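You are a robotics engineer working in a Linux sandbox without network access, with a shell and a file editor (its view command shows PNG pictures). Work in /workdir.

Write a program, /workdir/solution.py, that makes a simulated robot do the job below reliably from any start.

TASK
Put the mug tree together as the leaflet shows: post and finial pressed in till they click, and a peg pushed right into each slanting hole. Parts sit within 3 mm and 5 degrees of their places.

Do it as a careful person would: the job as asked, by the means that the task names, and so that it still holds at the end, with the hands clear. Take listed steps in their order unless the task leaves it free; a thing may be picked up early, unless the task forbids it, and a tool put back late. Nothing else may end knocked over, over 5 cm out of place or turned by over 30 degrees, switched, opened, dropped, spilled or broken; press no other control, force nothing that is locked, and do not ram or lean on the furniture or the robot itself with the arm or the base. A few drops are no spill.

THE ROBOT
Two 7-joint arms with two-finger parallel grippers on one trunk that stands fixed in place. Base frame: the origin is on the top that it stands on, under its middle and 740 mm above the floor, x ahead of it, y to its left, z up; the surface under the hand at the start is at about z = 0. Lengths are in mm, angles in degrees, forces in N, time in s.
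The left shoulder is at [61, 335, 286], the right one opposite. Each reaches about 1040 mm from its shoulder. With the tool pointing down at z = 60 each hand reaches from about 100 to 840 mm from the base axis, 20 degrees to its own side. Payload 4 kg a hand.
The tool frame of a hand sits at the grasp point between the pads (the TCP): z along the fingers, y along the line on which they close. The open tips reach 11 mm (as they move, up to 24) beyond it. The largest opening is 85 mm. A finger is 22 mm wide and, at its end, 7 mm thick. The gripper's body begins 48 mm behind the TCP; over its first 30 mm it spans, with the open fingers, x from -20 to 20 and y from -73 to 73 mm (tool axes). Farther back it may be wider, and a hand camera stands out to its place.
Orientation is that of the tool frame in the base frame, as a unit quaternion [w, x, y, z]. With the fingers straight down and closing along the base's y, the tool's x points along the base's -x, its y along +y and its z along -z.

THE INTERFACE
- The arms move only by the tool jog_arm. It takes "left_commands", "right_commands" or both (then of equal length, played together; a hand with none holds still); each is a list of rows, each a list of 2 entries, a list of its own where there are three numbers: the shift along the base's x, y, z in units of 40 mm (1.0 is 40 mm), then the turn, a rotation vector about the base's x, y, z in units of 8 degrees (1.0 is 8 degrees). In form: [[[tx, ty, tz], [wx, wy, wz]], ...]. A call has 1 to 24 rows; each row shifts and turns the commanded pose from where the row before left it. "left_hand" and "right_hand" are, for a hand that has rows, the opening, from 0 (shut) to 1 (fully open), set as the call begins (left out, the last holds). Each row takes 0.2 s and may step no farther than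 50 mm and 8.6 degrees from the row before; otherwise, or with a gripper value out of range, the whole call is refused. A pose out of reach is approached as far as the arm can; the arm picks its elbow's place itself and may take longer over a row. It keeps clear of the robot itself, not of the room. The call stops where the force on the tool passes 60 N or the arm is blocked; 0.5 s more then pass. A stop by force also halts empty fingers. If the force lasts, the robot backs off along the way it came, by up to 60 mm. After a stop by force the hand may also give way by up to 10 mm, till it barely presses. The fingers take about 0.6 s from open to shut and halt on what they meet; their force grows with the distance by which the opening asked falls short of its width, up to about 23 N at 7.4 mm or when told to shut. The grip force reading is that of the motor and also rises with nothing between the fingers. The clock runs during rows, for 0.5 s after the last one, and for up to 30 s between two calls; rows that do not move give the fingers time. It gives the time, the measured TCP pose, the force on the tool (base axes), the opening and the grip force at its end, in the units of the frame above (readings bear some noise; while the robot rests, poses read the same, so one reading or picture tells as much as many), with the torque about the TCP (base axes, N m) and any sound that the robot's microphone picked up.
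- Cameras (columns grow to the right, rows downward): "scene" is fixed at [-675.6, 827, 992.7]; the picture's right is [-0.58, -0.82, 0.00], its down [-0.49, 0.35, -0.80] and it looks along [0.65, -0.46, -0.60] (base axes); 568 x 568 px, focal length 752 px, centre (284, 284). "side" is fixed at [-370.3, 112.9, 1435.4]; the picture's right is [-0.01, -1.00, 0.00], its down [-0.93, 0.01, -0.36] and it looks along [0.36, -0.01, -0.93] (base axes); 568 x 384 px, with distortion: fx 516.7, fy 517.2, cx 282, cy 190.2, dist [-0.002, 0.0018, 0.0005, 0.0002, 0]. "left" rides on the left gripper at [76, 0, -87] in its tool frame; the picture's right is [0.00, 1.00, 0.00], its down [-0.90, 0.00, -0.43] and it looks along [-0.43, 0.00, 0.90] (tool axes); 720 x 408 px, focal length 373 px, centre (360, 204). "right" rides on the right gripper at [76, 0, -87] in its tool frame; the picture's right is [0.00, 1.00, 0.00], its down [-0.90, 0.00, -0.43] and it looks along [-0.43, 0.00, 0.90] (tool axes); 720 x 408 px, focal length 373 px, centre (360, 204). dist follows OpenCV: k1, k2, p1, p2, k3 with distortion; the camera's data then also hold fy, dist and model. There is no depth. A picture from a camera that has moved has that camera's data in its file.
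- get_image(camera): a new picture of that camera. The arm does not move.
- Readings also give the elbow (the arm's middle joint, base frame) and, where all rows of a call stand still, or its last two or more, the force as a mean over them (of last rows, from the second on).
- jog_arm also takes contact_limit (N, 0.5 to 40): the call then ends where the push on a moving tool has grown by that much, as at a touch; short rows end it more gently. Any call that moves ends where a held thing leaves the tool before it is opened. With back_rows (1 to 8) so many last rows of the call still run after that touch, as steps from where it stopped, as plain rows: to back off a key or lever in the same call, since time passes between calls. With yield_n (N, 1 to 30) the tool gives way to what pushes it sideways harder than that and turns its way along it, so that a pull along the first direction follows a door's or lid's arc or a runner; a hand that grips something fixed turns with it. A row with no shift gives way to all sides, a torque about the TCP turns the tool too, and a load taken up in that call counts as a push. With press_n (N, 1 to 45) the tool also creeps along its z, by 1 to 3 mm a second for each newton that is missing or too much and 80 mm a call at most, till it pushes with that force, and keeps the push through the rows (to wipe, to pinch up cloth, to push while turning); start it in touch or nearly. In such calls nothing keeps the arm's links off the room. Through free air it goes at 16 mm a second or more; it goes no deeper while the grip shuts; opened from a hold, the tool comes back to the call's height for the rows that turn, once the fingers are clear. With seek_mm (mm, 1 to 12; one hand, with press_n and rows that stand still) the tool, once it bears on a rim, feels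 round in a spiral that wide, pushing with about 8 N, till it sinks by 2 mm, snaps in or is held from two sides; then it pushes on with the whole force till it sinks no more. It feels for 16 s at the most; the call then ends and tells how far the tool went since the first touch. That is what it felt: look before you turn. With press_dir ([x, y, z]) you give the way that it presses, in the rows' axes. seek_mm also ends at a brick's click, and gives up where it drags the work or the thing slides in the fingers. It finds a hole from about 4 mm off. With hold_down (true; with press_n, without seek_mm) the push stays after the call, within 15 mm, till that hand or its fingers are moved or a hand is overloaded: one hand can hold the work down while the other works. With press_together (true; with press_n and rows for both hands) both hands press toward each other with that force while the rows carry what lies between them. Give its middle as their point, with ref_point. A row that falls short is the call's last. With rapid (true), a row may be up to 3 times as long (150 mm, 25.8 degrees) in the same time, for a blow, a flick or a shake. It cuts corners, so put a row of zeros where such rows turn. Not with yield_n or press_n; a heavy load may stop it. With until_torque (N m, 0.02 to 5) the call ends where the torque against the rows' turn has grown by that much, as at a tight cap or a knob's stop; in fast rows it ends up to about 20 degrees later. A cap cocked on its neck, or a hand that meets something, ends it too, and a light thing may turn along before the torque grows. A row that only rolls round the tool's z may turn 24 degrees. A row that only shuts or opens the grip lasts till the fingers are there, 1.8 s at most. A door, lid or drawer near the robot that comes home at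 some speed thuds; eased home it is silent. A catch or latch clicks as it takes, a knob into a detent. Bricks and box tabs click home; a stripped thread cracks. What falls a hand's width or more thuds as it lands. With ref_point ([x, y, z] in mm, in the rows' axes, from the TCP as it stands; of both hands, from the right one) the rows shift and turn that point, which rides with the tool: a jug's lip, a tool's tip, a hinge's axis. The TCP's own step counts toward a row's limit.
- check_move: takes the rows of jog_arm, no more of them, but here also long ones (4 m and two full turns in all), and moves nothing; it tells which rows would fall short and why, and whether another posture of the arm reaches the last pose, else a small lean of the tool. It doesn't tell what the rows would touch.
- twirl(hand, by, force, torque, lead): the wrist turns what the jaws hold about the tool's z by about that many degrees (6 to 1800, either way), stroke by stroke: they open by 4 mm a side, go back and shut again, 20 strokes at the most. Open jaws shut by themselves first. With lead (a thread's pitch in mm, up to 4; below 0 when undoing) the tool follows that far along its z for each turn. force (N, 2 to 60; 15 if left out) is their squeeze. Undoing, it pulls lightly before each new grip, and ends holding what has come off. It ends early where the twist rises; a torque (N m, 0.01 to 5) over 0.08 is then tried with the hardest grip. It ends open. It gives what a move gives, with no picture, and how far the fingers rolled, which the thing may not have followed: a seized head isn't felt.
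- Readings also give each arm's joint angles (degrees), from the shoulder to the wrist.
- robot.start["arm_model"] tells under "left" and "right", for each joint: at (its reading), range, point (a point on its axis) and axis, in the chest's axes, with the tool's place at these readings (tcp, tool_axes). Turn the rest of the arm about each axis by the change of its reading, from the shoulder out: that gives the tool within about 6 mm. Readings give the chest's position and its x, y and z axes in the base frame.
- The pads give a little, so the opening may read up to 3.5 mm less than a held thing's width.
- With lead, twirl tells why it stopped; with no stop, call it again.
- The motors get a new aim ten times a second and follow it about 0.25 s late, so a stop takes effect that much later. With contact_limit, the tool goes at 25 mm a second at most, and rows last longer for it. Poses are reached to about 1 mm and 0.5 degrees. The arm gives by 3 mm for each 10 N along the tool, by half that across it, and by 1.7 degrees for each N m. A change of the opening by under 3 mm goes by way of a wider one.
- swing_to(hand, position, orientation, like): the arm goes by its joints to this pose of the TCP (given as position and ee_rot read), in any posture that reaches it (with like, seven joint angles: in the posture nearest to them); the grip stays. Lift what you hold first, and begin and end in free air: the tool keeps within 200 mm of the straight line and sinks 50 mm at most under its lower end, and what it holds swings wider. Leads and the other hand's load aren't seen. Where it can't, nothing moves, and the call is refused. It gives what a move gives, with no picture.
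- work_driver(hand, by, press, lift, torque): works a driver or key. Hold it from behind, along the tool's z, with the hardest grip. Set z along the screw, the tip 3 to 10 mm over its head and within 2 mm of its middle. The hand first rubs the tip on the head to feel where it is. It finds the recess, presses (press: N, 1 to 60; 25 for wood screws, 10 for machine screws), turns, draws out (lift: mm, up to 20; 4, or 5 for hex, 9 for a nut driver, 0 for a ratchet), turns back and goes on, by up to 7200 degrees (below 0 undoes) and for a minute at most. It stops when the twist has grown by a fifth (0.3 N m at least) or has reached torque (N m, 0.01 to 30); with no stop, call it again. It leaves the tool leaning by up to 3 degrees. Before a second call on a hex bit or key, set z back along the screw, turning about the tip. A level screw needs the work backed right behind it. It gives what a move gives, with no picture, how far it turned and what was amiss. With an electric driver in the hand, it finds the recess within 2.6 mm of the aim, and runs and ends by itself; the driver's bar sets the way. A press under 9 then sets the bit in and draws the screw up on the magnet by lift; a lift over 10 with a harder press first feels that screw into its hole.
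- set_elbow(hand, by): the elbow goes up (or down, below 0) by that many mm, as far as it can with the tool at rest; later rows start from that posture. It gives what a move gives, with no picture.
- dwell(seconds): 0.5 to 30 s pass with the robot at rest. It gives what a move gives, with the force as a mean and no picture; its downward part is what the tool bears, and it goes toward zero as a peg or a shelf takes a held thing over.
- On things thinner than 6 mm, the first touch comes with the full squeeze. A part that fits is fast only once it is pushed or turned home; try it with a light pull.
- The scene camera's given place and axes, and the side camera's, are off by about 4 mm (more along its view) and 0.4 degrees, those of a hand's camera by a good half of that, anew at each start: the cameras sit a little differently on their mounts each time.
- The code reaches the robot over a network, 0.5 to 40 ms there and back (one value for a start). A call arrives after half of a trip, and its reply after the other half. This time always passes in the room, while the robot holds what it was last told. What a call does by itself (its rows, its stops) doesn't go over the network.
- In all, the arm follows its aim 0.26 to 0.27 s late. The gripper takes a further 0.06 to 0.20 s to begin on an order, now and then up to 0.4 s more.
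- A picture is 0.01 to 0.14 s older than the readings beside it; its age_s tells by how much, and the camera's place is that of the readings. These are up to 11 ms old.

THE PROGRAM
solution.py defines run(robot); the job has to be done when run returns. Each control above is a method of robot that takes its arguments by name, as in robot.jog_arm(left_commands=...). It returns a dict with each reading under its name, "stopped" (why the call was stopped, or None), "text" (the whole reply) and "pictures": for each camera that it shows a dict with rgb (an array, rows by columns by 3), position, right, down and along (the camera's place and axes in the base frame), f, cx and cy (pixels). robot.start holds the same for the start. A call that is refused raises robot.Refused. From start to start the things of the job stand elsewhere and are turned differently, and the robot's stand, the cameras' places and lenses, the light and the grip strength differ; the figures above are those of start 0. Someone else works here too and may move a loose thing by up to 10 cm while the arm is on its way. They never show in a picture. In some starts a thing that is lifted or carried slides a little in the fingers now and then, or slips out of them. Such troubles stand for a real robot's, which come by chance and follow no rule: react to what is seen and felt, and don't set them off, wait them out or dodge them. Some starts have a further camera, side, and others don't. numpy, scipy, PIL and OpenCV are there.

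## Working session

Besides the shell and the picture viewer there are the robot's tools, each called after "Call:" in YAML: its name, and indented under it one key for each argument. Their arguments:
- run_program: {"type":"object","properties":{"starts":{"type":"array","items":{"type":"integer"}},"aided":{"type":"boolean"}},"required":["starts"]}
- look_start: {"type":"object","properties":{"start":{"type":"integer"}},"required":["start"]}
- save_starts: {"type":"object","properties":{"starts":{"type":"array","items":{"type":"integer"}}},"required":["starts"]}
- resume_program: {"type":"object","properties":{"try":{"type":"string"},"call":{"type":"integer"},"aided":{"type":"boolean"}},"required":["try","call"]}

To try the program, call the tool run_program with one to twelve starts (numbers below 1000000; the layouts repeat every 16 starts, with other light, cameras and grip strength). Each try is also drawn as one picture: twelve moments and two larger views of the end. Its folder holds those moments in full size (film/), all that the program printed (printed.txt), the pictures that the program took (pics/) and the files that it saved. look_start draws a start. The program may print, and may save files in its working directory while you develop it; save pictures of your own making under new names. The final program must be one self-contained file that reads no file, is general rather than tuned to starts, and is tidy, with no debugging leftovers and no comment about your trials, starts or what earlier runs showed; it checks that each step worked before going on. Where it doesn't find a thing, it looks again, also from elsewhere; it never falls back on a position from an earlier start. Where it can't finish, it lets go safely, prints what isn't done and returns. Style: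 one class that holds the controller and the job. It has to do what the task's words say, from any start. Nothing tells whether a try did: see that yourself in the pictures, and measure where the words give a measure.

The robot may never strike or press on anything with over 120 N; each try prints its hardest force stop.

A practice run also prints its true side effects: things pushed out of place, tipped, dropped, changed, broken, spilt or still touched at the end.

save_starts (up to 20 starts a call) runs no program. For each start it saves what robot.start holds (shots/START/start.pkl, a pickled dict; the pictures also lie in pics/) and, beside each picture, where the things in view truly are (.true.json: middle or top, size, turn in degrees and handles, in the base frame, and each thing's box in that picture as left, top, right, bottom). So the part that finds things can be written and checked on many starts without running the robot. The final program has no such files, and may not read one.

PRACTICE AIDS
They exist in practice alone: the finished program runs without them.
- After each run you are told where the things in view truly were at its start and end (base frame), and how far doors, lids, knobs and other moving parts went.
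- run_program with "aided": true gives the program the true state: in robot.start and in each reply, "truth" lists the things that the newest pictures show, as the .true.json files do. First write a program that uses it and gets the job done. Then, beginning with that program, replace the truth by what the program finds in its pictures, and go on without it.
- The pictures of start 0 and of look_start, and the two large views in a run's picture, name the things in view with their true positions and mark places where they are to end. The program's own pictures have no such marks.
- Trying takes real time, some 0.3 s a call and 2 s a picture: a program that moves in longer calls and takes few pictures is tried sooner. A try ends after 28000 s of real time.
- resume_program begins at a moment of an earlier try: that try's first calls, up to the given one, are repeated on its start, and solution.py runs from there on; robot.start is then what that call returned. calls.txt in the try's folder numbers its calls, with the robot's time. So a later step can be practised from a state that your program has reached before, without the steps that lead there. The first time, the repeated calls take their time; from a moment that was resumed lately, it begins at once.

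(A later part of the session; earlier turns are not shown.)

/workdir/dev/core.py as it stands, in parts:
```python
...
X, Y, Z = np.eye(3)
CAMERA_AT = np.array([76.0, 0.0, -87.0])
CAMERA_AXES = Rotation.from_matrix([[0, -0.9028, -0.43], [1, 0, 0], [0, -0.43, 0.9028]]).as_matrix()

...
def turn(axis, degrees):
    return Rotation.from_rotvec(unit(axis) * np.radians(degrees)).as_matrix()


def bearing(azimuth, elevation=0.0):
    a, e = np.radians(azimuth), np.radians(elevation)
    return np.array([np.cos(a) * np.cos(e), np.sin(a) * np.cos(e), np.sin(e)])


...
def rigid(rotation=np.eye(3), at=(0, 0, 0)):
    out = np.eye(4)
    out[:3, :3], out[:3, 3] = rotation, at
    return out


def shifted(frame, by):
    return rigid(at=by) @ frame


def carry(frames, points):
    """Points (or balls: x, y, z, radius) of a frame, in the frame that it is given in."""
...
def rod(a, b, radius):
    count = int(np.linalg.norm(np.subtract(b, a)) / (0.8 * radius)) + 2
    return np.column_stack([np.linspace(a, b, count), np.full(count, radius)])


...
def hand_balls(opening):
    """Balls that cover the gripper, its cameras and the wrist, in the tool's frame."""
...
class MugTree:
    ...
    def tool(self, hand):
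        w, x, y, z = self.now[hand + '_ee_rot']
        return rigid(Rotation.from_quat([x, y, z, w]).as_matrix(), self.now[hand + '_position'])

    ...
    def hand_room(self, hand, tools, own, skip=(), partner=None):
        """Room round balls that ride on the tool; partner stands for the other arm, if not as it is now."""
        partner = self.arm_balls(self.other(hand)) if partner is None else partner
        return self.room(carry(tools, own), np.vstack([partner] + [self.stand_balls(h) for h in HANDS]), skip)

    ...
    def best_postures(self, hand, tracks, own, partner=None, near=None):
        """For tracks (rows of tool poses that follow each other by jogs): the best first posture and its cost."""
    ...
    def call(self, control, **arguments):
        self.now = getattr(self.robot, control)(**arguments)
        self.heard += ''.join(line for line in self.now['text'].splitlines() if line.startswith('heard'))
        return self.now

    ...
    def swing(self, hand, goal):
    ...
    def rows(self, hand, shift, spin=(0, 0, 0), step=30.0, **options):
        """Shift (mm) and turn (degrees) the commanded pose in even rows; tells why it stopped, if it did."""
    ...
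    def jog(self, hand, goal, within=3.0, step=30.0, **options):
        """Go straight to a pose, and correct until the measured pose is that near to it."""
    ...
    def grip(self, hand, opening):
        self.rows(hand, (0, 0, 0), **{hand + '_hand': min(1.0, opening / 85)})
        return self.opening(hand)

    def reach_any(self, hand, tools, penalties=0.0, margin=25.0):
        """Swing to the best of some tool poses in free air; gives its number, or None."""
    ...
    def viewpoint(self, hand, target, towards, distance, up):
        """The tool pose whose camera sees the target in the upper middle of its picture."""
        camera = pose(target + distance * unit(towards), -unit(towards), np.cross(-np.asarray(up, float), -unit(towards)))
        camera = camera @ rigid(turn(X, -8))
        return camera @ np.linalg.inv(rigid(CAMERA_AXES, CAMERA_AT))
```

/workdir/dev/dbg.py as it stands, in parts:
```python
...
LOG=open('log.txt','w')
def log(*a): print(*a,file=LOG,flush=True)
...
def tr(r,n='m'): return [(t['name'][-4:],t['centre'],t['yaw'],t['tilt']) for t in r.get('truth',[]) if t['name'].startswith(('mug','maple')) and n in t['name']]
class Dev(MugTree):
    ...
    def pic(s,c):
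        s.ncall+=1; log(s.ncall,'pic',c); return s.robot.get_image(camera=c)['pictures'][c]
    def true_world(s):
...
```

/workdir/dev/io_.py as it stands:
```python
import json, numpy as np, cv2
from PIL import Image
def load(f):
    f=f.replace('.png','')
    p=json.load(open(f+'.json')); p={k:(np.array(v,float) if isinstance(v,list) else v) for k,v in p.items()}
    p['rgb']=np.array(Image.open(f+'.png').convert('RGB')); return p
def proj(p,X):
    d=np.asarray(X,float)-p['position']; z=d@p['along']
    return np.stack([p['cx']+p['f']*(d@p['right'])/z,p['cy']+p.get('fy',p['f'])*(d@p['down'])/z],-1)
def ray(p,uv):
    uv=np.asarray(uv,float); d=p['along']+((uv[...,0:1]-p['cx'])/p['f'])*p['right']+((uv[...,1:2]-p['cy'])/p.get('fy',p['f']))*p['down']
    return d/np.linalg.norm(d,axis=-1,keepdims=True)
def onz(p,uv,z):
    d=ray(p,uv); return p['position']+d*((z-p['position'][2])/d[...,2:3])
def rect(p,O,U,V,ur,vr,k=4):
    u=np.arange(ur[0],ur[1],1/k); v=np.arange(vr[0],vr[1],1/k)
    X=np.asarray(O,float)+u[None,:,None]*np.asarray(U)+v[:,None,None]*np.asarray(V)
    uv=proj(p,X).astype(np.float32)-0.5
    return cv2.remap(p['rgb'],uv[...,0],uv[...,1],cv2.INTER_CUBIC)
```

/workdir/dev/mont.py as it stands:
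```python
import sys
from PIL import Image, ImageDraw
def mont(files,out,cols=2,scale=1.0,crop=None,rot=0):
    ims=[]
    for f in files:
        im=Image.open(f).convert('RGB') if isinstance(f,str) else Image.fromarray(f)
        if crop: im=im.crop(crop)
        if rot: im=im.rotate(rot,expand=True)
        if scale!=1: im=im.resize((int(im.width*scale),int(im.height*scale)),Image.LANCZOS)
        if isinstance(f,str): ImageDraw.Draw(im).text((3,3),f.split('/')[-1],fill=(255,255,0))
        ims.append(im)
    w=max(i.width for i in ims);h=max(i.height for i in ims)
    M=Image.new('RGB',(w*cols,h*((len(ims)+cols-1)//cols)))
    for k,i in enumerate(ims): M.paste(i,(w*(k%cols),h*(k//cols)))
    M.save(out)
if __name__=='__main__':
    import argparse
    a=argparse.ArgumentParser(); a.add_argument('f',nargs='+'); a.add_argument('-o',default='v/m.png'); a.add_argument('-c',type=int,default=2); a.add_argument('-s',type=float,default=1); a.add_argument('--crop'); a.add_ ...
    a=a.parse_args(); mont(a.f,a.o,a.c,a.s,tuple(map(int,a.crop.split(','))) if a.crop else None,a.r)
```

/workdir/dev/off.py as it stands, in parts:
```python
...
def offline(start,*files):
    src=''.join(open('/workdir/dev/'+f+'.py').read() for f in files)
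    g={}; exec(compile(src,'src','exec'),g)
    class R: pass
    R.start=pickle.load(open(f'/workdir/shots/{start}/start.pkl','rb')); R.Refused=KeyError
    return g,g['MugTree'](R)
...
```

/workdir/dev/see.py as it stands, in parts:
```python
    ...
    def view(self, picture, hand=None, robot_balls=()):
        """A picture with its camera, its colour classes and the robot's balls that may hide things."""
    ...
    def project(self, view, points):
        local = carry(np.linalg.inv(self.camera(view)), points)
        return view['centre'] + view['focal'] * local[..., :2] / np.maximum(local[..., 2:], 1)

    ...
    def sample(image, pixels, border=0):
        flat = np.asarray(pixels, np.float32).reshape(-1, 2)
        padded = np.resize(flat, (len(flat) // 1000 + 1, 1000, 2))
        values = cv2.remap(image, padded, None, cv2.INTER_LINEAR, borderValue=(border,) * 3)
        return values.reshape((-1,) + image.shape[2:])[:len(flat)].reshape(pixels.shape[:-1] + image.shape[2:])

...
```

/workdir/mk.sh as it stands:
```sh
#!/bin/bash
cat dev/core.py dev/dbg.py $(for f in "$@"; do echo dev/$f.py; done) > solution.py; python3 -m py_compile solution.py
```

```bash
cd /workdir && cat > t11.py <<'EOF'
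import sys; sys.path.insert(0,'dev')
from off import *
ims=[]
for st in (17,18,19,21,22,25,30,47):
    g,s=offline(st%16,'core','see')
    shots=pickle.load(open(f'runs/009_start{st}/shots.pkl','rb'))
    T={}
    for c,p,r in shots:
        for t in r.get('truth',[]): T[t['name'],tuple(t['centre'])]=t
    for h in ('left','right','scene','side'):
        V=[s.view(p,h if h in('left','right') else None) for c,p,r in shots if c==h]
        if not V: continue
        col={k:[] for k in('table','foot','post','peg','fin')}
        for v in V:
            rgb=v['rgb'].reshape(-1,3)+1; l=np.log(rgb[:,[0,2]]/rgb[:,1:2]); m=(l[:,0]<-0.15)&(l[:,0]>-0.5)&(l[:,1]>0.05)&(l[:,1]<0.4)&(rgb[:,1]>50)
            col['table'].append(rgb[m][::50])
            for t in T.values():
                c=np.array(t['centre']); n=t['name']
                P={'mug tree foot':('foot',[c+[40,0,11],c+[0,40,11],c+[-40,0,11]]),'mug tree post':('post',[c,c+[0,0,10]]),'maple peg':('peg',[c+[0,0,36]]),'maple finial':('fin',[c+[0,0,10]])}.get(n)
                if P:
                    x=s.sample(v['rgb'],s.project(v,np.array(P[1]))); col[P[0]].append(x[x[:,0]>60])
        o=''; 
        for k,x in col.items():
            x=np.vstack(x)+1 if x else np.zeros((0,3))
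            if not len(x): o+=f' {k} -'; continue
            l=np.median(np.log(x[:,[0,2]]/x[:,1:2]),0)
            if k=='table': ref=l
            else: l=l-ref+(-0.3,0.2)
            o+=f' {k} {l[0]:5.2f} {l[1]:5.2f} {np.median(x[:,1]):3.0f}'
        print(st,h[:5].ljust(5),o)
    ims+= [[p['rgb'] for c,p,r in shots if c==h][3] for h in('left','right')]
mont(ims,'v/m.png',4,0.62)
EOF
python3 t11.py
```

```text
17 left   table -0.15  0.09  93 foot  0.35 -0.40  83 post  0.38 -0.50  69 peg -0.01 -0.21 141 fin -0.01 -0.23 133
17 right  table -0.17  0.12  89 foot  0.33 -0.41  82 post  0.36 -0.49  63 peg -0.02 -0.21 117 fin -0.03 -0.21 124
17 scene  table -0.15  0.10  88 foot  0.38 -0.42  78 post  0.39 -0.51  58 peg  0.01 -0.21 126 fin -0.00 -0.19 135
17 side   table -0.16  0.10  86 foot  0.42 -0.47  84 post  0.40 -0.48  85 peg -0.01 -0.17 182 fin  0.00 -0.18 173
18 left   table -0.30  0.21 123 foot  0.33 -0.37 114 post  0.38 -0.45  83 peg -0.02 -0.19 165 fin -0.02 -0.17 208
18 right  table -0.19  0.15 113 foot  0.33 -0.37 107 post  0.36 -0.45  86 peg -0.02 -0.20 143 fin -0.01 -0.20 154
18 scene  table -0.19  0.17 102 foot  0.34 -0.39  92 post  0.36 -0.47  63 peg  0.04 -0.30 110 fin -0.01 -0.18 159
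18 side   table -0.19  0.14  99 foot  0.33 -0.41  94 post  0.33 -0.36  79 peg -0.02 -0.18 129 fin -0.03 -0.18 160
19 left   table -0.16  0.12 104 foot  0.34 -0.40  87 post  0.37 -0.45  73 peg -0.01 -0.21 132 fin -0.03 -0.21 152
19 right  table -0.15  0.09  94 foot  0.35 -0.40  90 post  0.38 -0.48  67 peg -0.01 -0.19 146 fin -0.00 -0.22 138
19 scene  table -0.15  0.07  94 foot  0.38 -0.41  80 post  0.38 -0.45  69 peg  0.01 -0.22 143 fin -0.01 -0.21 137
19 side   table -0.19  0.10  93 foot  0.34 -0.38  83 post  0.35 -0.44  70 peg -0.03 -0.16 146 fin -0.03 -0.19 144
21 left   table -0.16  0.15 121 foot  0.33 -0.40 101 post  0.37 -0.45  91 peg -0.02 -0.18 189 fin -0.02 -0.17 195
21 right  table -0.15  0.15 113 foot  0.34 -0.40 109 post  0.37 -0.44  93 peg -0.01 -0.18 177 fin -0.01 -0.19 181
21 scene  table -0.16  0.15  85 foot  0.36 -0.38  85 post  0.38 -0.44  71 peg -0.01 -0.10 103 fin -0.00 -0.17 145
21 side   table -0.19  0.16 104 foot  0.31 -0.39  94 post  0.36 -0.41  78 peg -0.04 -0.15 175 fin -0.04 -0.16 161
22 left   table -0.20  0.14 108 foot  0.33 -0.41  97 post  0.36 -0.49  77 peg -0.03 -0.18 162 fin -0.01 -0.21 163
22 right  table -0.19  0.14  98 foot  0.33 -0.41  94 post  0.36 -0.48  71 peg -0.03 -0.18 154 fin -0.02 -0.18 150
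22 scene  table -0.17  0.12 111 foot  0.33 -0.42  98 post  0.10 -0.17 111 peg -0.04 -0.16 154 fin -0.04 -0.16 175
22 side   table -0.16  0.11  97 foot  0.35 -0.41  96 post  0.35 -0.46  76 peg -0.02 -0.17 141 fin -0.02 -0.18 168
25 left   table -0.16  0.16 115 foot  0.35 -0.41 101 post  0.39 -0.47  87 peg -0.02 -0.19 191 fin -0.00 -0.20 176
25 right  table -0.15  0.16 122 foot  0.32 -0.39 120 post  0.36 -0.43  99 peg -0.00 -0.18 183 fin -0.01 -0.20 170
25 scene  table -0.16  0.16 117 foot  0.34 -0.42 106 post  0.34 -0.37 108 peg  0.00 -0.19 139 fin -0.03 -0.17 166
25 side   table -0.16  0.16 114 foot  0.33 -0.39 104 post  0.38 -0.46  93 peg -0.03 -0.15 209 fin -0.05 -0.13 197
30 left   table -0.17  0.12 107 foot  0.33 -0.38  97 post  0.35 -0.47  71 peg -0.02 -0.20 149 fin -0.03 -0.18 166
30 right  table -0.15  0.09  93 foot  0.37 -0.41 101 post  0.37 -0.43  77 peg  0.01 -0.19 156 fin  0.02 -0.22 153
30 scene  table -0.16  0.10 104 foot  0.08 -0.10 109 post  0.12 -0.20  85 peg -0.02 -0.15 121 fin -0.07 -0.07 111
30 side   table -0.15  0.13  84 foot  0.36 -0.39  88 post  0.34 -0.37  68 peg  0.08 -0.28 109 fin -0.00 -0.21 137
47 left   table -0.16  0.11  94 foot  0.36 -0.47  61 post  0.42 -0.56  46 peg -0.01 -0.20 128 fin -
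47 right  table -0.16  0.09  97 foot  0.36 -0.44  72 post  0.37 -0.51  63 peg -0.01 -0.19 142 fin -0.01 -0.21 140
47 scene  table -0.28  0.15 108 foot  0.31 -0.36  69 post  0.36 -0.48  66 peg -0.03 -0.14 194 fin -0.07 -0.05 169
47 side   table -0.16  0.07  66 foot  0.41 -0.44  63 post  0.44 -0.54  56 peg  0.06 -0.22 119 fin  0.06 -0.25 121
```

View /workdir/v/m.png

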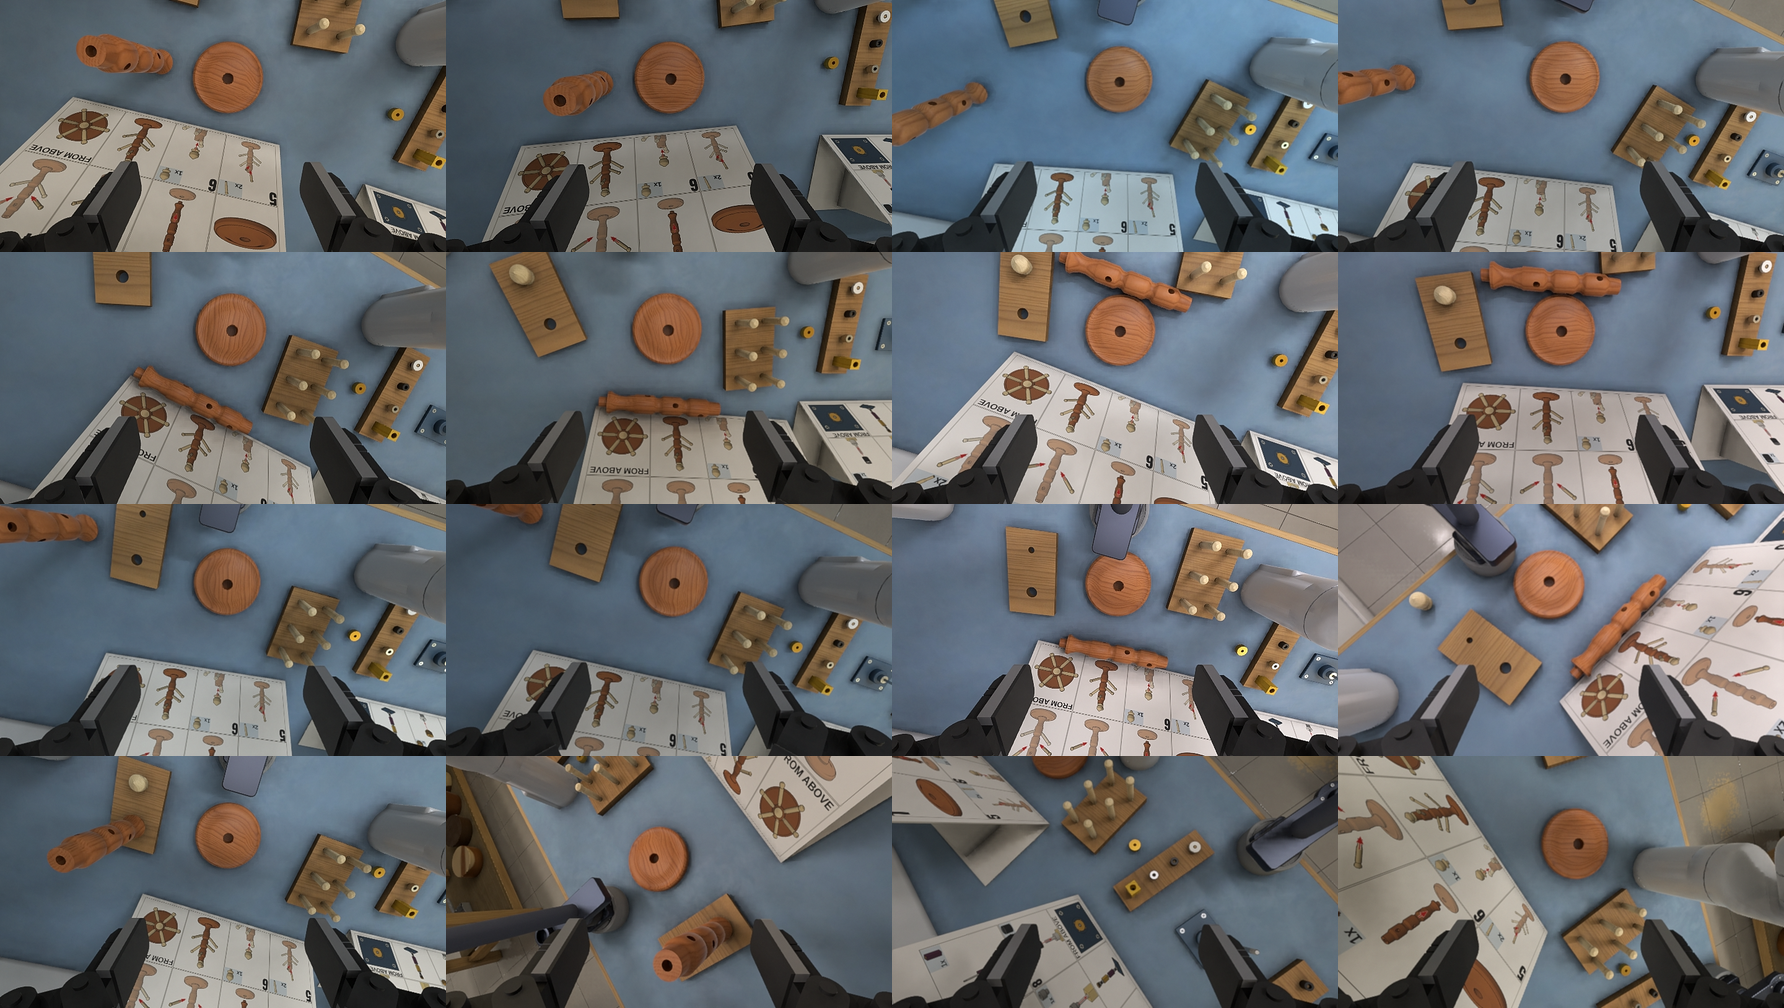

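```bash
cd /workdir && cat > t12.py <<'EOF'
import sys; sys.path.insert(0,'dev')
from off import *
ims=[]
for st in (17,18,47,25):
    shots=pickle.load(open(f'runs/009_start{st}/shots.pkl','rb'))
    H=np.zeros((400,400))
    for c,p,r in shots:
        if c!='left': continue
        rgb=cv2.GaussianBlur(p['rgb'].astype(np.float32),(0,0),0.8).reshape(-1,3)+1; rgb=rgb[rgb[:,1]>45]; l=np.log(rgb[:,[0,2]]/rgb[:,1:2])
        H+=np.histogram2d(-l[:,1],l[:,0],400,[[-0.5,1.1],[-0.6,1.0]])[0]
    im=cv2.applyColorMap((np.log1p(H)/np.log1p(H.max())*255).astype(np.uint8),cv2.COLORMAP_TURBO)[...,::-1].copy()
    for v in np.arange(-0.4,1.01,0.2):
        x=int((v+0.6)*250); y=int((v+0.5)*250); im[:,x]//=2; im[y]//=2; cv2.putText(im,'%.1f'%v,(x,395),0,0.35,(255,255,255)); cv2.putText(im,'%.1f'%-v,(0,y),0,0.35,(255,255,255))
    ims.append(im); print(p['rgb'].dtype,[p['rgb'] for c,p,r in shots if c=='left'][3][100,230])
mont(ims,'v/m.png',4,1.1)
EOF
python3 t12.py
```

```text
Traceback (most recent call last):
  File "/workdir/t12.py", line 13, in <module>
    x=int((v+0.6)*250); y=int((v+0.5)*250); im[:,x]//=2; im[y]//=2; cv2.putText(im,'%.1f'%v,(x,395),0,0.35,(255,255,255)); cv2.putText(im,'%.1f'%-v,(0,y),0,0.35,(255,255,255))
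                                            ~~^^^^^
IndexError: index 400 is out of bounds for axis 1 with size 400
```

View /workdir/v/m.png

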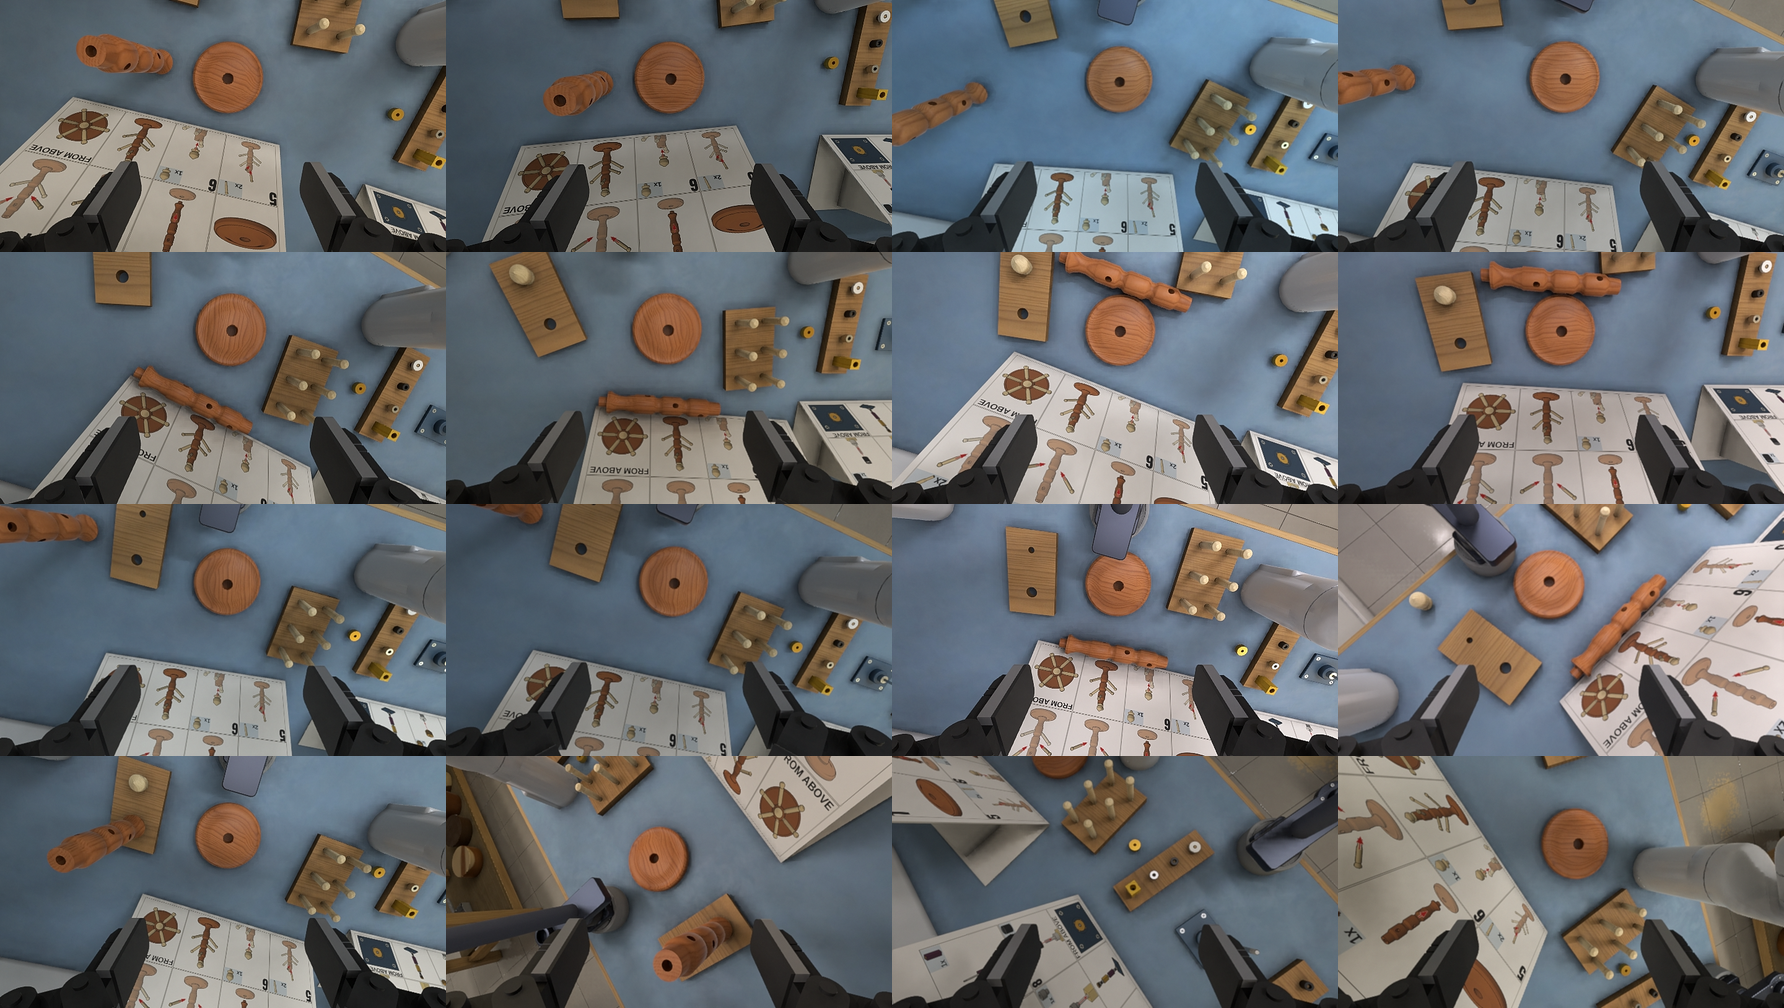

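```bash
cd /workdir && sed -i 's/np.arange(-0.4,1.01,0.2)/np.arange(-0.4,0.9,0.2)/' t12.py && python3 t12.py
```

```text
uint8 [141  83  45]
uint8 [ 83 113 140]
uint8 [150 143 137]
uint8 [147 109  72]
```

View /workdir/v/m.png

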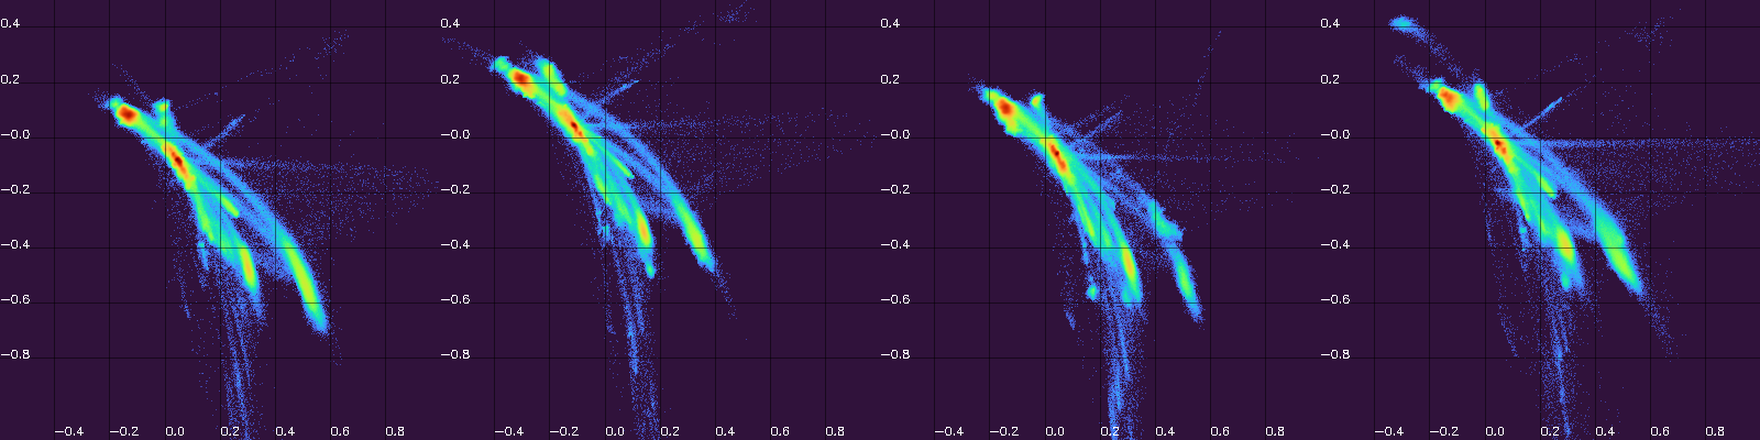

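```bash
cd /workdir && cat > dev/ex.py <<'EOF'
def grasp(s_,phi,b): return rigid(turn(Z,phi)@turn(X,180)@turn(Y,-b),(0,0,s_))
def options(s,h,tr,own,skip=(),margin=6,partner=None):
    cl=np.flatnonzero(s.hand_room(h,tr,own,skip,partner).min(1)>margin)
    q,c=s.best_postures(h,tr[cl],own,partner); k=np.argmin(c); log('options',len(cl),np.isfinite(c).sum(),c[k])
    assert np.isfinite(c[k]); return cl[k],q[k]
def watch(s,h,c,azs,els,d):
    cand=[(az,e,up) for az in azs for e in els for up in (Z,-Z,Y,-Y)]
    k=s.reach_any(h,[s.viewpoint(h,np.array(c,float),bearing(a,e),d,up) for a,e,up in cand],np.array([e/10 for a,e,_ in cand]),12)
    log('view',None if k is None else cand[k]); s.call('dwell',seconds=0.5); s.pic(h)
EOF
cat > dev/e5.py <<'EOF'
def run(robot):
    s=Dev(robot)
    robot.start['truth']=TRUTH; s.true_world(); s.balls.pop('post',None)
    foot=np.array([175,16.5,0]); s.balls['post']=rod(foot+[0,0,20],foot+[0,0,230],20)
    F=rigid(at=(0,-144,0)); h='right'
    s.grip(h,50)
    B=[(p,b) for p in range(0,360,10) for b in (0,15,30)]
    G=np.array([grasp(44,p,b) for p,b in B]); at=F@G
    tr_=np.stack([at@rigid(at=(0,0,-60)),at,shifted(at,(0,0,90))],1)
    k,q=options(s,h,tr_,hand_balls(50),(),4); log(B[k]); s.swing(h,q); s.pic(h)
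    s.jog(h,at[k],1,10); s.pic(h); s.grip(h,0)
    s.jog(h,tr_[k,2]); s.pic(h)
    s.load[h]=carry(np.linalg.inv(G[k]),[(0,0,8,8),(0,0,30,15)]); b=B[k][1]
    S=rigid(at=foot+[0,0,246]); at=np.array([S@grasp(44,p,b) for p in range(0,360,10)])
    tr_=np.stack([shifted(at,(0,0,35)),shifted(at,(0,0,-14))],1)
    k,q=options(s,h,tr_,hand_balls(30),('post',)); s.swing(h,q); s.jog(h,tr_[k,0],1.0); s.pic(h)
    watch(s,'left',foot+[0,0,290],(20,40),(0,10,20),170); log(tr(s.now))
    watch(s,'left',foot+[0,0,290],(90,110),(0,10,20),170); log(tr(s.now))
    s.jog(h,shifted(at[k],(0,0,5)),1.0,10); s.pic('left'); log(tr(s.now))
    for i in range(16):
        s.rows(h,(0,0,-1.5)); s.call('dwell',seconds=0.5); log('d',s.now[h+'_position'],s.now[h+'_force'],s.heard)
        if s.now[h+'_force'][2]>20: break
    s.pic('left'); s.grip(h,50); s.jog(h,s.tool(h)@rigid(at=(0,0,-60))); s.pic('left'); s.pic(h); log(tr(s.now))
EOF
./mk.sh truth0 ex e5
```

```text
(no output)
```

Call:
resume_program:
  try: "007_start0"
  call: 17
  aided: true

```text
start 0: the program ran to its end; ended at 91 s after 64 calls; force stops 0; side effects: none; picture: runs/015_start0/film.png
truly, at the start (base frame, mm): mug tree foot middle [175.0, 17.0, 11.0], turned 95.0 degrees; maple peg middle [3.0, 221.0, 45.0], turned -81.0 degrees; maple peg middle [11.0, 167.0, 45.0], turned -81.0 degrees; maple peg middle [57.0, 229.0, 45.0], turned -81.0 degrees; maple peg middle [65.0, 176.0, 45.0], turned -81.0 degrees; maple peg middle [111.0, 238.0, 45.0], turned -81.0 degrees; maple peg middle [120.0, 184.0, 45.0], turned -81.0 degrees; mug tree post middle [232.0, -262.0, 120.0], turned 161.0 degrees; maple finial middle [0.0, -144.0, 24.0], turned -46.0 degrees; leaflet middle [447.0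, 570.0, 133.0], turned -90.0 degrees; leaflet middle [427.0, -17.0, 133.0], turned -83.0 degrees; yellow pen blank middle [255.0, 420.0, 40.0], turned -90.0 degrees; end bushing middle [207.0, 420.0, 27.0], turned -90.0 degrees; purple pen blank middle [255.0, 720.0, 44.0], turned -90.0 degrees; right peg board middle [183.0, 420.0, 20.0], turned -90.0 degrees; black spacer middle [159.0, 420.0, 25.0], turned -90.0 degrees
truly, at the end (base frame, mm): mug tree foot middle [175.0, 16.0, 11.0], turned 95.0 degrees; maple peg middle [3.0, 221.0, 45.0], turned -81.0 degrees; maple peg middle [11.0, 167.0, 45.0], turned -81.0 degrees; maple peg middle [57.0, 229.0, 45.0], turned -81.0 degrees; maple peg middle [65.0, 176.0, 45.0], turned -81.0 degrees; maple peg middle [111.0, 238.0, 45.0], turned -81.0 degrees; maple peg middle [120.0, 184.0, 45.0], turned -81.0 degrees; mug tree post middle [175.0, 16.0, 126.0], turned 160.0 degrees; maple finial middle [175.0, 16.0, 260.0], turned -46.0 degrees; leaflet middle [427.0, -17.0, 133.0], turned -83.0 degrees; post board middle [128.0, -130.0, 9.0], turned -90.0 degrees; dowel board middle [61.0, 202.0, 9.0], turned -81.0 degrees; knurled mandrel nut middle [198.0, 345.0, 8.0], turned -90.0 degrees
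```

```bash
cd /workdir && grep -E '^d |^\(|^view|options|right_hand' runs/015_start0/log.txt | cut -c1-200; grep -o "('nial[^)]*)" runs/015_start0/log.txt; python3 dev/mont.py $(ls runs/015_start0/pics/*.png | grep -v 000_ | sed -n '1p;3,7p;9,12p') -c 3 -s 0.85
```

```text
1 jog_arm right {'right_hand': 0.59} t=22.9 [174.0, 16.7, 329.0] F [0.2, 0.9, -0.3] o 50.4 q [64, 8, -9, 94, 1, 78, 107]  
options 78 9 1.0091371056702223
(170, 30)
8 jog_arm right {'right_hand': 0.0} t=36.3 [0.5, -144.1, 44.3] F [0.3, 0.2, 0.6] o 27.6 q [135, 37, 0, 134, 28, 38, 8]  
options 36 31 0.5249794785809382
view (40, 0, array([-0., -0., -1.]))
view None
d [175.0, 15.8, 293.3] [0.5, 0.9, 0.2] 
d [175.1, 15.6, 292.3] [-0.3, -0.2, -0.1] 
d [175.1, 15.9, 290.9] [0.3, -0.1, -0.2] 
d [175.0, 15.9, 288.6] [0.6, -0.7, 0.5] 
d [175.0, 15.9, 287.6] [0.1, 0.1, -0.2] 
d [175.0, 15.8, 285.6] [-0.3, -0.8, 0.3] 
d [175.3, 15.7, 284.5] [0.4, 0.8, -0.8] 
d [175.1, 15.6, 282.9] [0.9, -0.1, 0.0] 
d [175.0, 15.6, 281.9] [0.5, 0.7, 0.4] 
d [175.3, 15.7, 280.4] [1.5, 0.8, 2.5] heard: snap
d [175.4, 15.9, 280.3] [-0.1, -1.4, 5.6] heard: snap
d [175.3, 15.8, 280.3] [1.8, 0.8, 7.0] heard: snap
d [175.2, 15.9, 280.2] [1.3, -0.6, 11.5] heard: snap
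d [175.2, 15.9, 280.2] [2.0, -0.2, 14.8] heard: snap
d [175.2, 16.0, 280.0] [0.8, -0.9, 16.1] heard: snap
d [174.9, 16.3, 278.6] [2.2, -1.0, 15.7] heard: snap
60 jog_arm right {'right_hand': 0.59} t=89.2 [175.0, 16.2, 278.5] F [0.3, 0.3, 0.8] o 50.1 q [94, 13, -3, 105, 31, 73, 61]  
('nial', [175.0, 17.0, 305.0], -47.0, 0)
('nial', [175.0, 17.0, 305.0], -47.0, 0)
('nial', [175.0, 16.0, 274.0], -46.0, 1)
('nial', [175.0, 16.0, 260.0], -46.0, 0)
```

View /workdir/v/m.png

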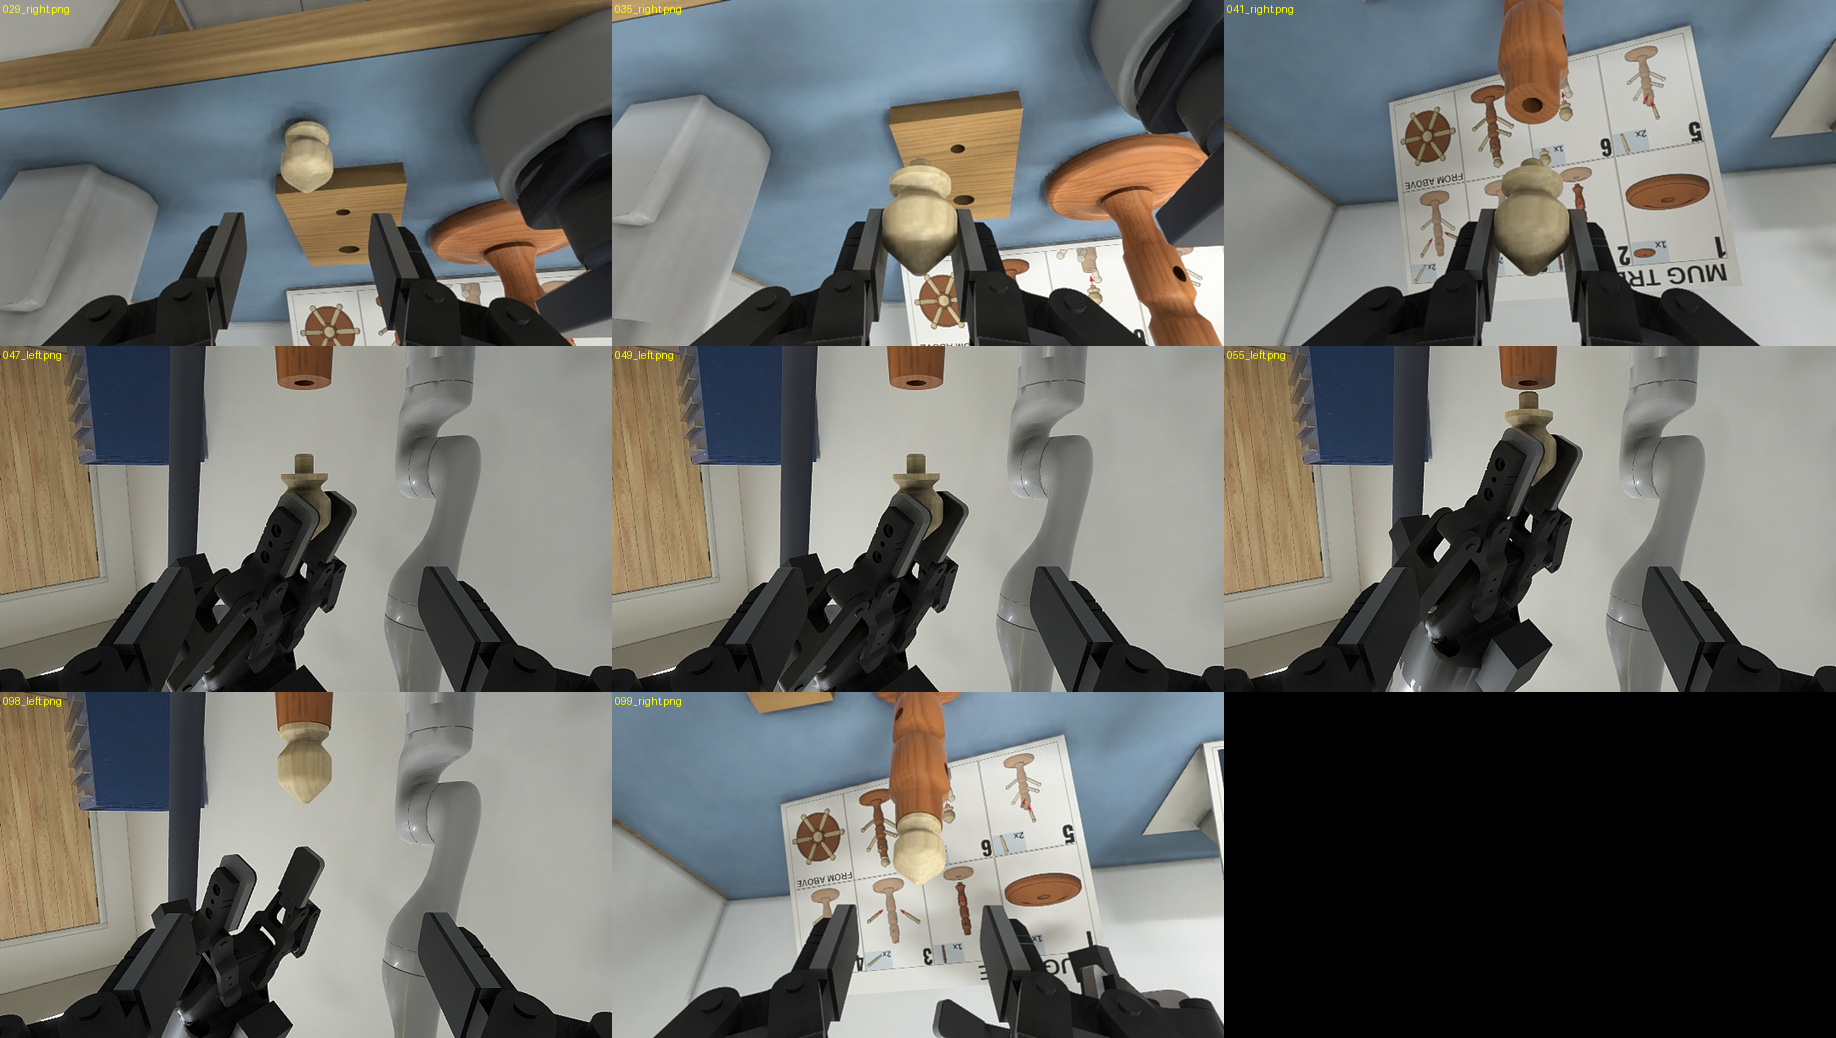

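```bash
cd /workdir && cat > t13.py <<'EOF'
import sys; sys.path.insert(0,'dev')
from off import *
from io_ import *
import json
def side(f,O,a,sr,rr,k):
    p=load(f); O=np.array(O,float); a=np.array(a,float)/np.linalg.norm(a); l=np.cross(a,p['position']-O); l/=np.linalg.norm(l)
    im=rect(p,O,a,l,sr,(-rr,rr),k).copy()
    im=(255*(im/255.)**0.7).astype(np.uint8)
    for s_ in range(0,sr[1],5):
        x=int((s_-sr[0])*k); im[::4,x]=(255,0,0) if s_%10==0 else (0,0,255)
        if s_%10==0: cv2.putText(im,str(s_),(x+2,12),0,0.45,(255,255,0))
    for r in range(-(rr//5)*5,rr,5):
        y=int((r+rr)*k); im[y,::4]=(255,0,0) if r%10==0 else (0,0,255)
    return im
ims=[side('runs/015_start0/pics/047_left',(175,16.5,281.5),(0,0,1),(-5,52),18,12),side('runs/015_start0/pics/098_left',(175,16.3,236.3),(0,0,1),(-5,52),18,12)]
mont(ims,'v/a.png',2)
# peg: tool pose from the left camera's pose
from scipy.spatial.transform import Rotation
p=load('runs/011_start0/pics/049_left'); C=np.eye(4); C[:3,:3]=np.column_stack([p['right'],p['down'],p['along']]); C[:3,3]=p['position']
g,s=offline(0,'core'); T=C@np.linalg.inv(g['rigid'](g['CAMERA_AXES'],g['CAMERA_AT'])); P=T@np.linalg.inv(g['rigid'](g['turn'](g['X'],180)@g['turn'](g['Y'],-30),(0,0,76)))
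ims=[side('runs/011_start0/pics/'+f,P[:3,3],P[:3,2],(-8,98),13,13) for f in('048_right','049_left')]
u=g['bearing'](40,30)
ims+=[side('runs/012_start0/pics/113_right',np.array([207,44,165])-44.5*u,u,(-8,98),13,13)]
mont(ims,'v/b.png',1)
from PIL import Image
a=Image.open('v/a.png'); b=Image.open('v/b.png'); M=Image.new('RGB',(max(a.width,b.width),a.height+b.height)); M.paste(a,(0,0)); M.paste(b,(0,a.height)); M.save('v/m.png')
EOF
python3 t13.py
```

```text
(no output)
```

View /workdir/v/m.png

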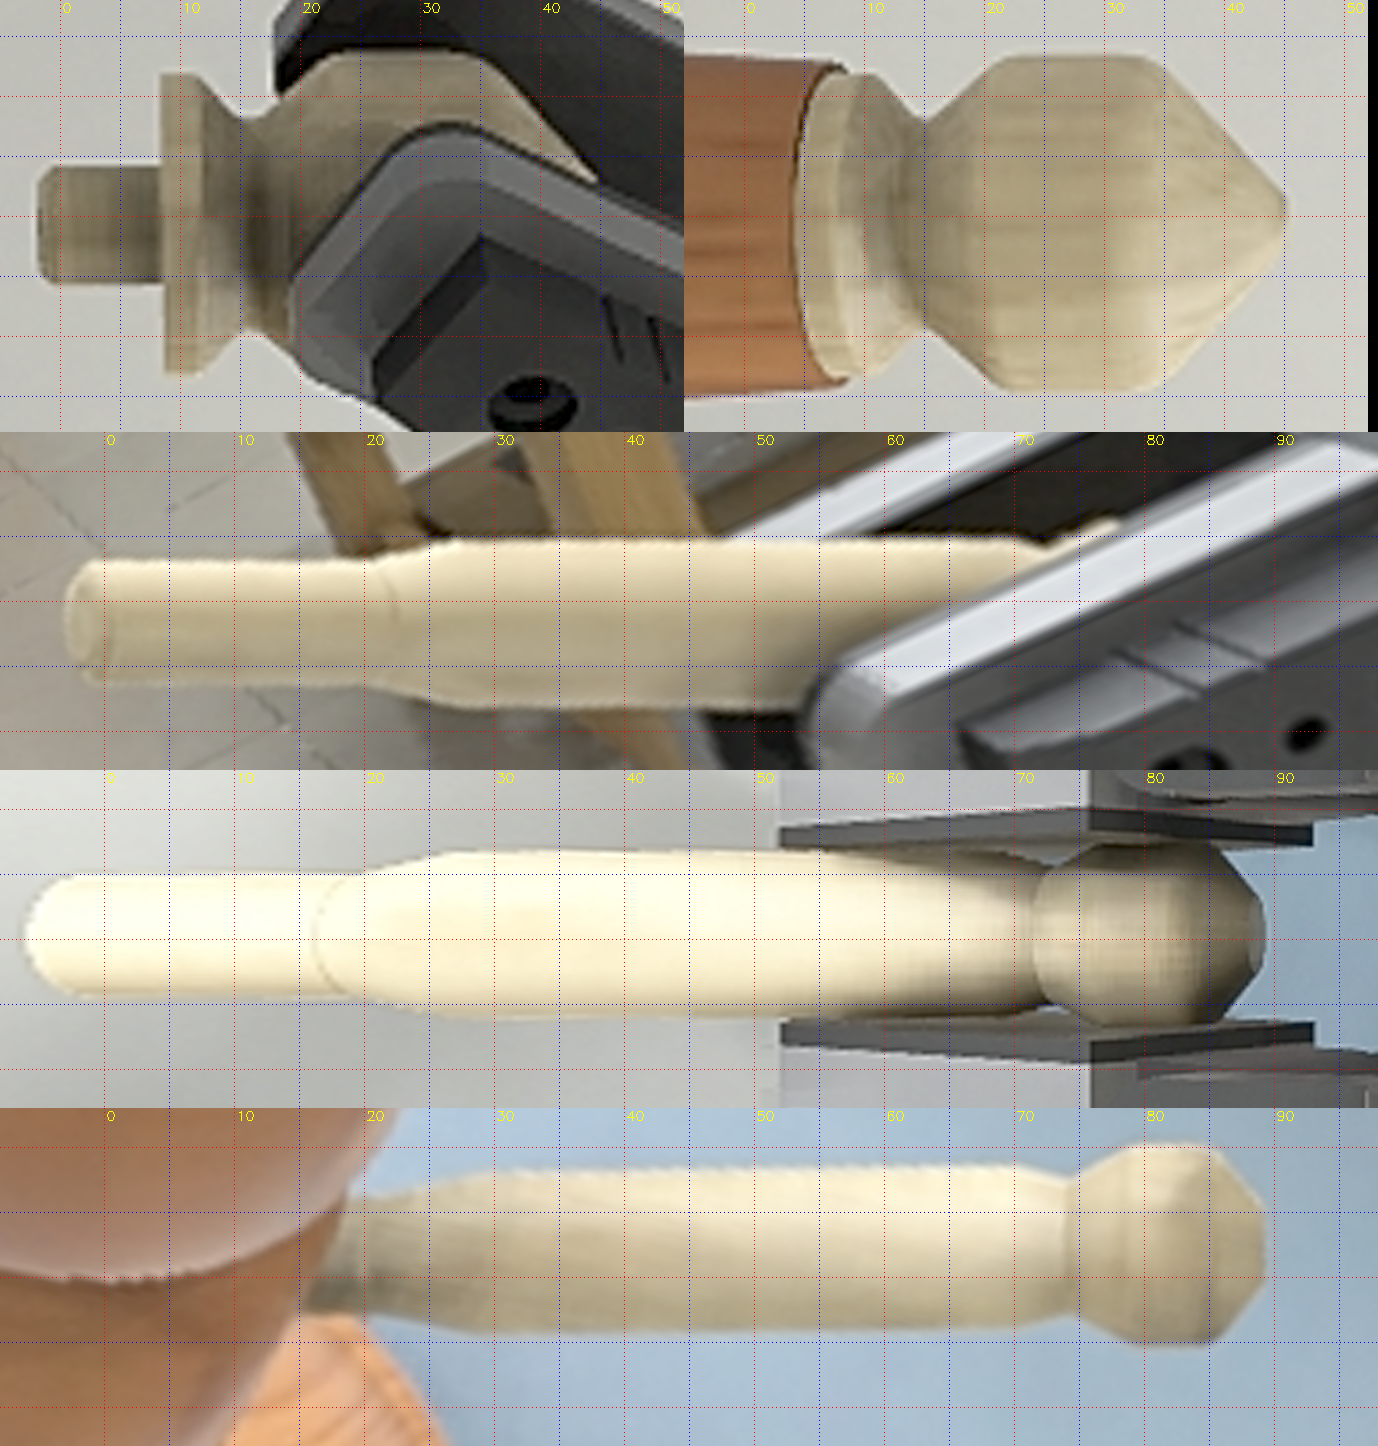

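```bash
cd /workdir && cat > t14.py <<'EOF'
exec(open('t13.py').read().split("ims=[side")[0])
ims=[side('runs/007_start0/pics/'+f,(175,16.5,6),(0,0,1),(-10,250),27,6.5) for f in('029_left','055_right')]
T=[t for t in json.load(open('shots/9/pics/000_side.true.json'))['things'] if 'tree post' in t['name']] if os.path.exists('shots/9/pics/000_side.true.json') else None
print(T)
g,s=offline(0,'core','see')
sh=pickle.load(open('runs/009_start25/shots.pkl','rb')); print([t for t in sh[-1][2]['truth'] if 'post' in t['name']])
mont(ims,'v/m.png',1)
EOF
python3 t14.py; cat > dev/e4.py <<'EOF'
def run(robot):
    s=Dev.__new__(Dev); s.robot=robot; s.now=robot.start; s.heard=''
    A=40; u=bearing(A,30); w=bearing(A+90); v=np.cross(u,w); M=np.array([u,w,v])
    s.call('dwell',seconds=0.5); T0=s.tool('left'); p0=T0[:3,3]
    def rep(n=''):
        s.call('dwell',seconds=0.5); print('d',n,M@(s.tool('left')[:3,3]-p0),'F',M@s.now['left_force'],'FR',s.now['right_force'],s.now['right_position'],s.heard,s.now['left_opening'],file=LOG)
    def peg():
        s.pic('right'); r=s.call('dwell',seconds=0.5); log([x for x in tr(r) if x[1][2]>100])
    still=[[[0,0,0],[0,0,0]]]
    s.call('jog_arm',right_commands=still*5,press_n=12,hold_down=True); rep('hold')
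    for off in ((0.5,1),(2,1),(-1,1),(0.5,-0.5),(0.5,3),(-2,1),(3,1),(0.5,-1.5)):
        s.jog('left',shifted(T0,off[0]*w+off[1]*v),0.6); rep(f'start {off}')
        s.rows('left',-18*u,step=2,contact_limit=14); rep('   end '+str(bool(s.now['stopped'])))
        if off==(0.5,1):
            for k in range(12):
                s.rows('left',-1.5*u); rep('    more')
                if s.now['left_force']@u>12: break
            s.pic('left')
        peg()
        s.rows('left',u*((p0-s.tool('left')[:3,3])@u),step=4); peg()
EOF
./mk.sh e4
```

```text
[{'name': 'mug tree post', 'centre': [274.0, 66.0, 21.0], 'size': [44.0, 44.0, 240.0], 'yaw': 2.0, 'tilt': 91, 'foot_top_z': [-9.0, 50.0], 'box': [213, 103, 298, 162]}]
[{'name': 'mug tree post', 'centre': [274.0, 66.0, 21.0], 'size': [44.0, 44.0, 240.0], 'yaw': 2.0, 'tilt': 91, 'foot_top_z': [-9.0, 50.0]}, {'name': 'post board', 'centre': [151.0, -132.0, 9.0], 'size': [90.0, 160.0, 18.0], 'yaw': -82.0, 'tilt': 0, 'foot_top_z': [0.0, 18.0]}]
```

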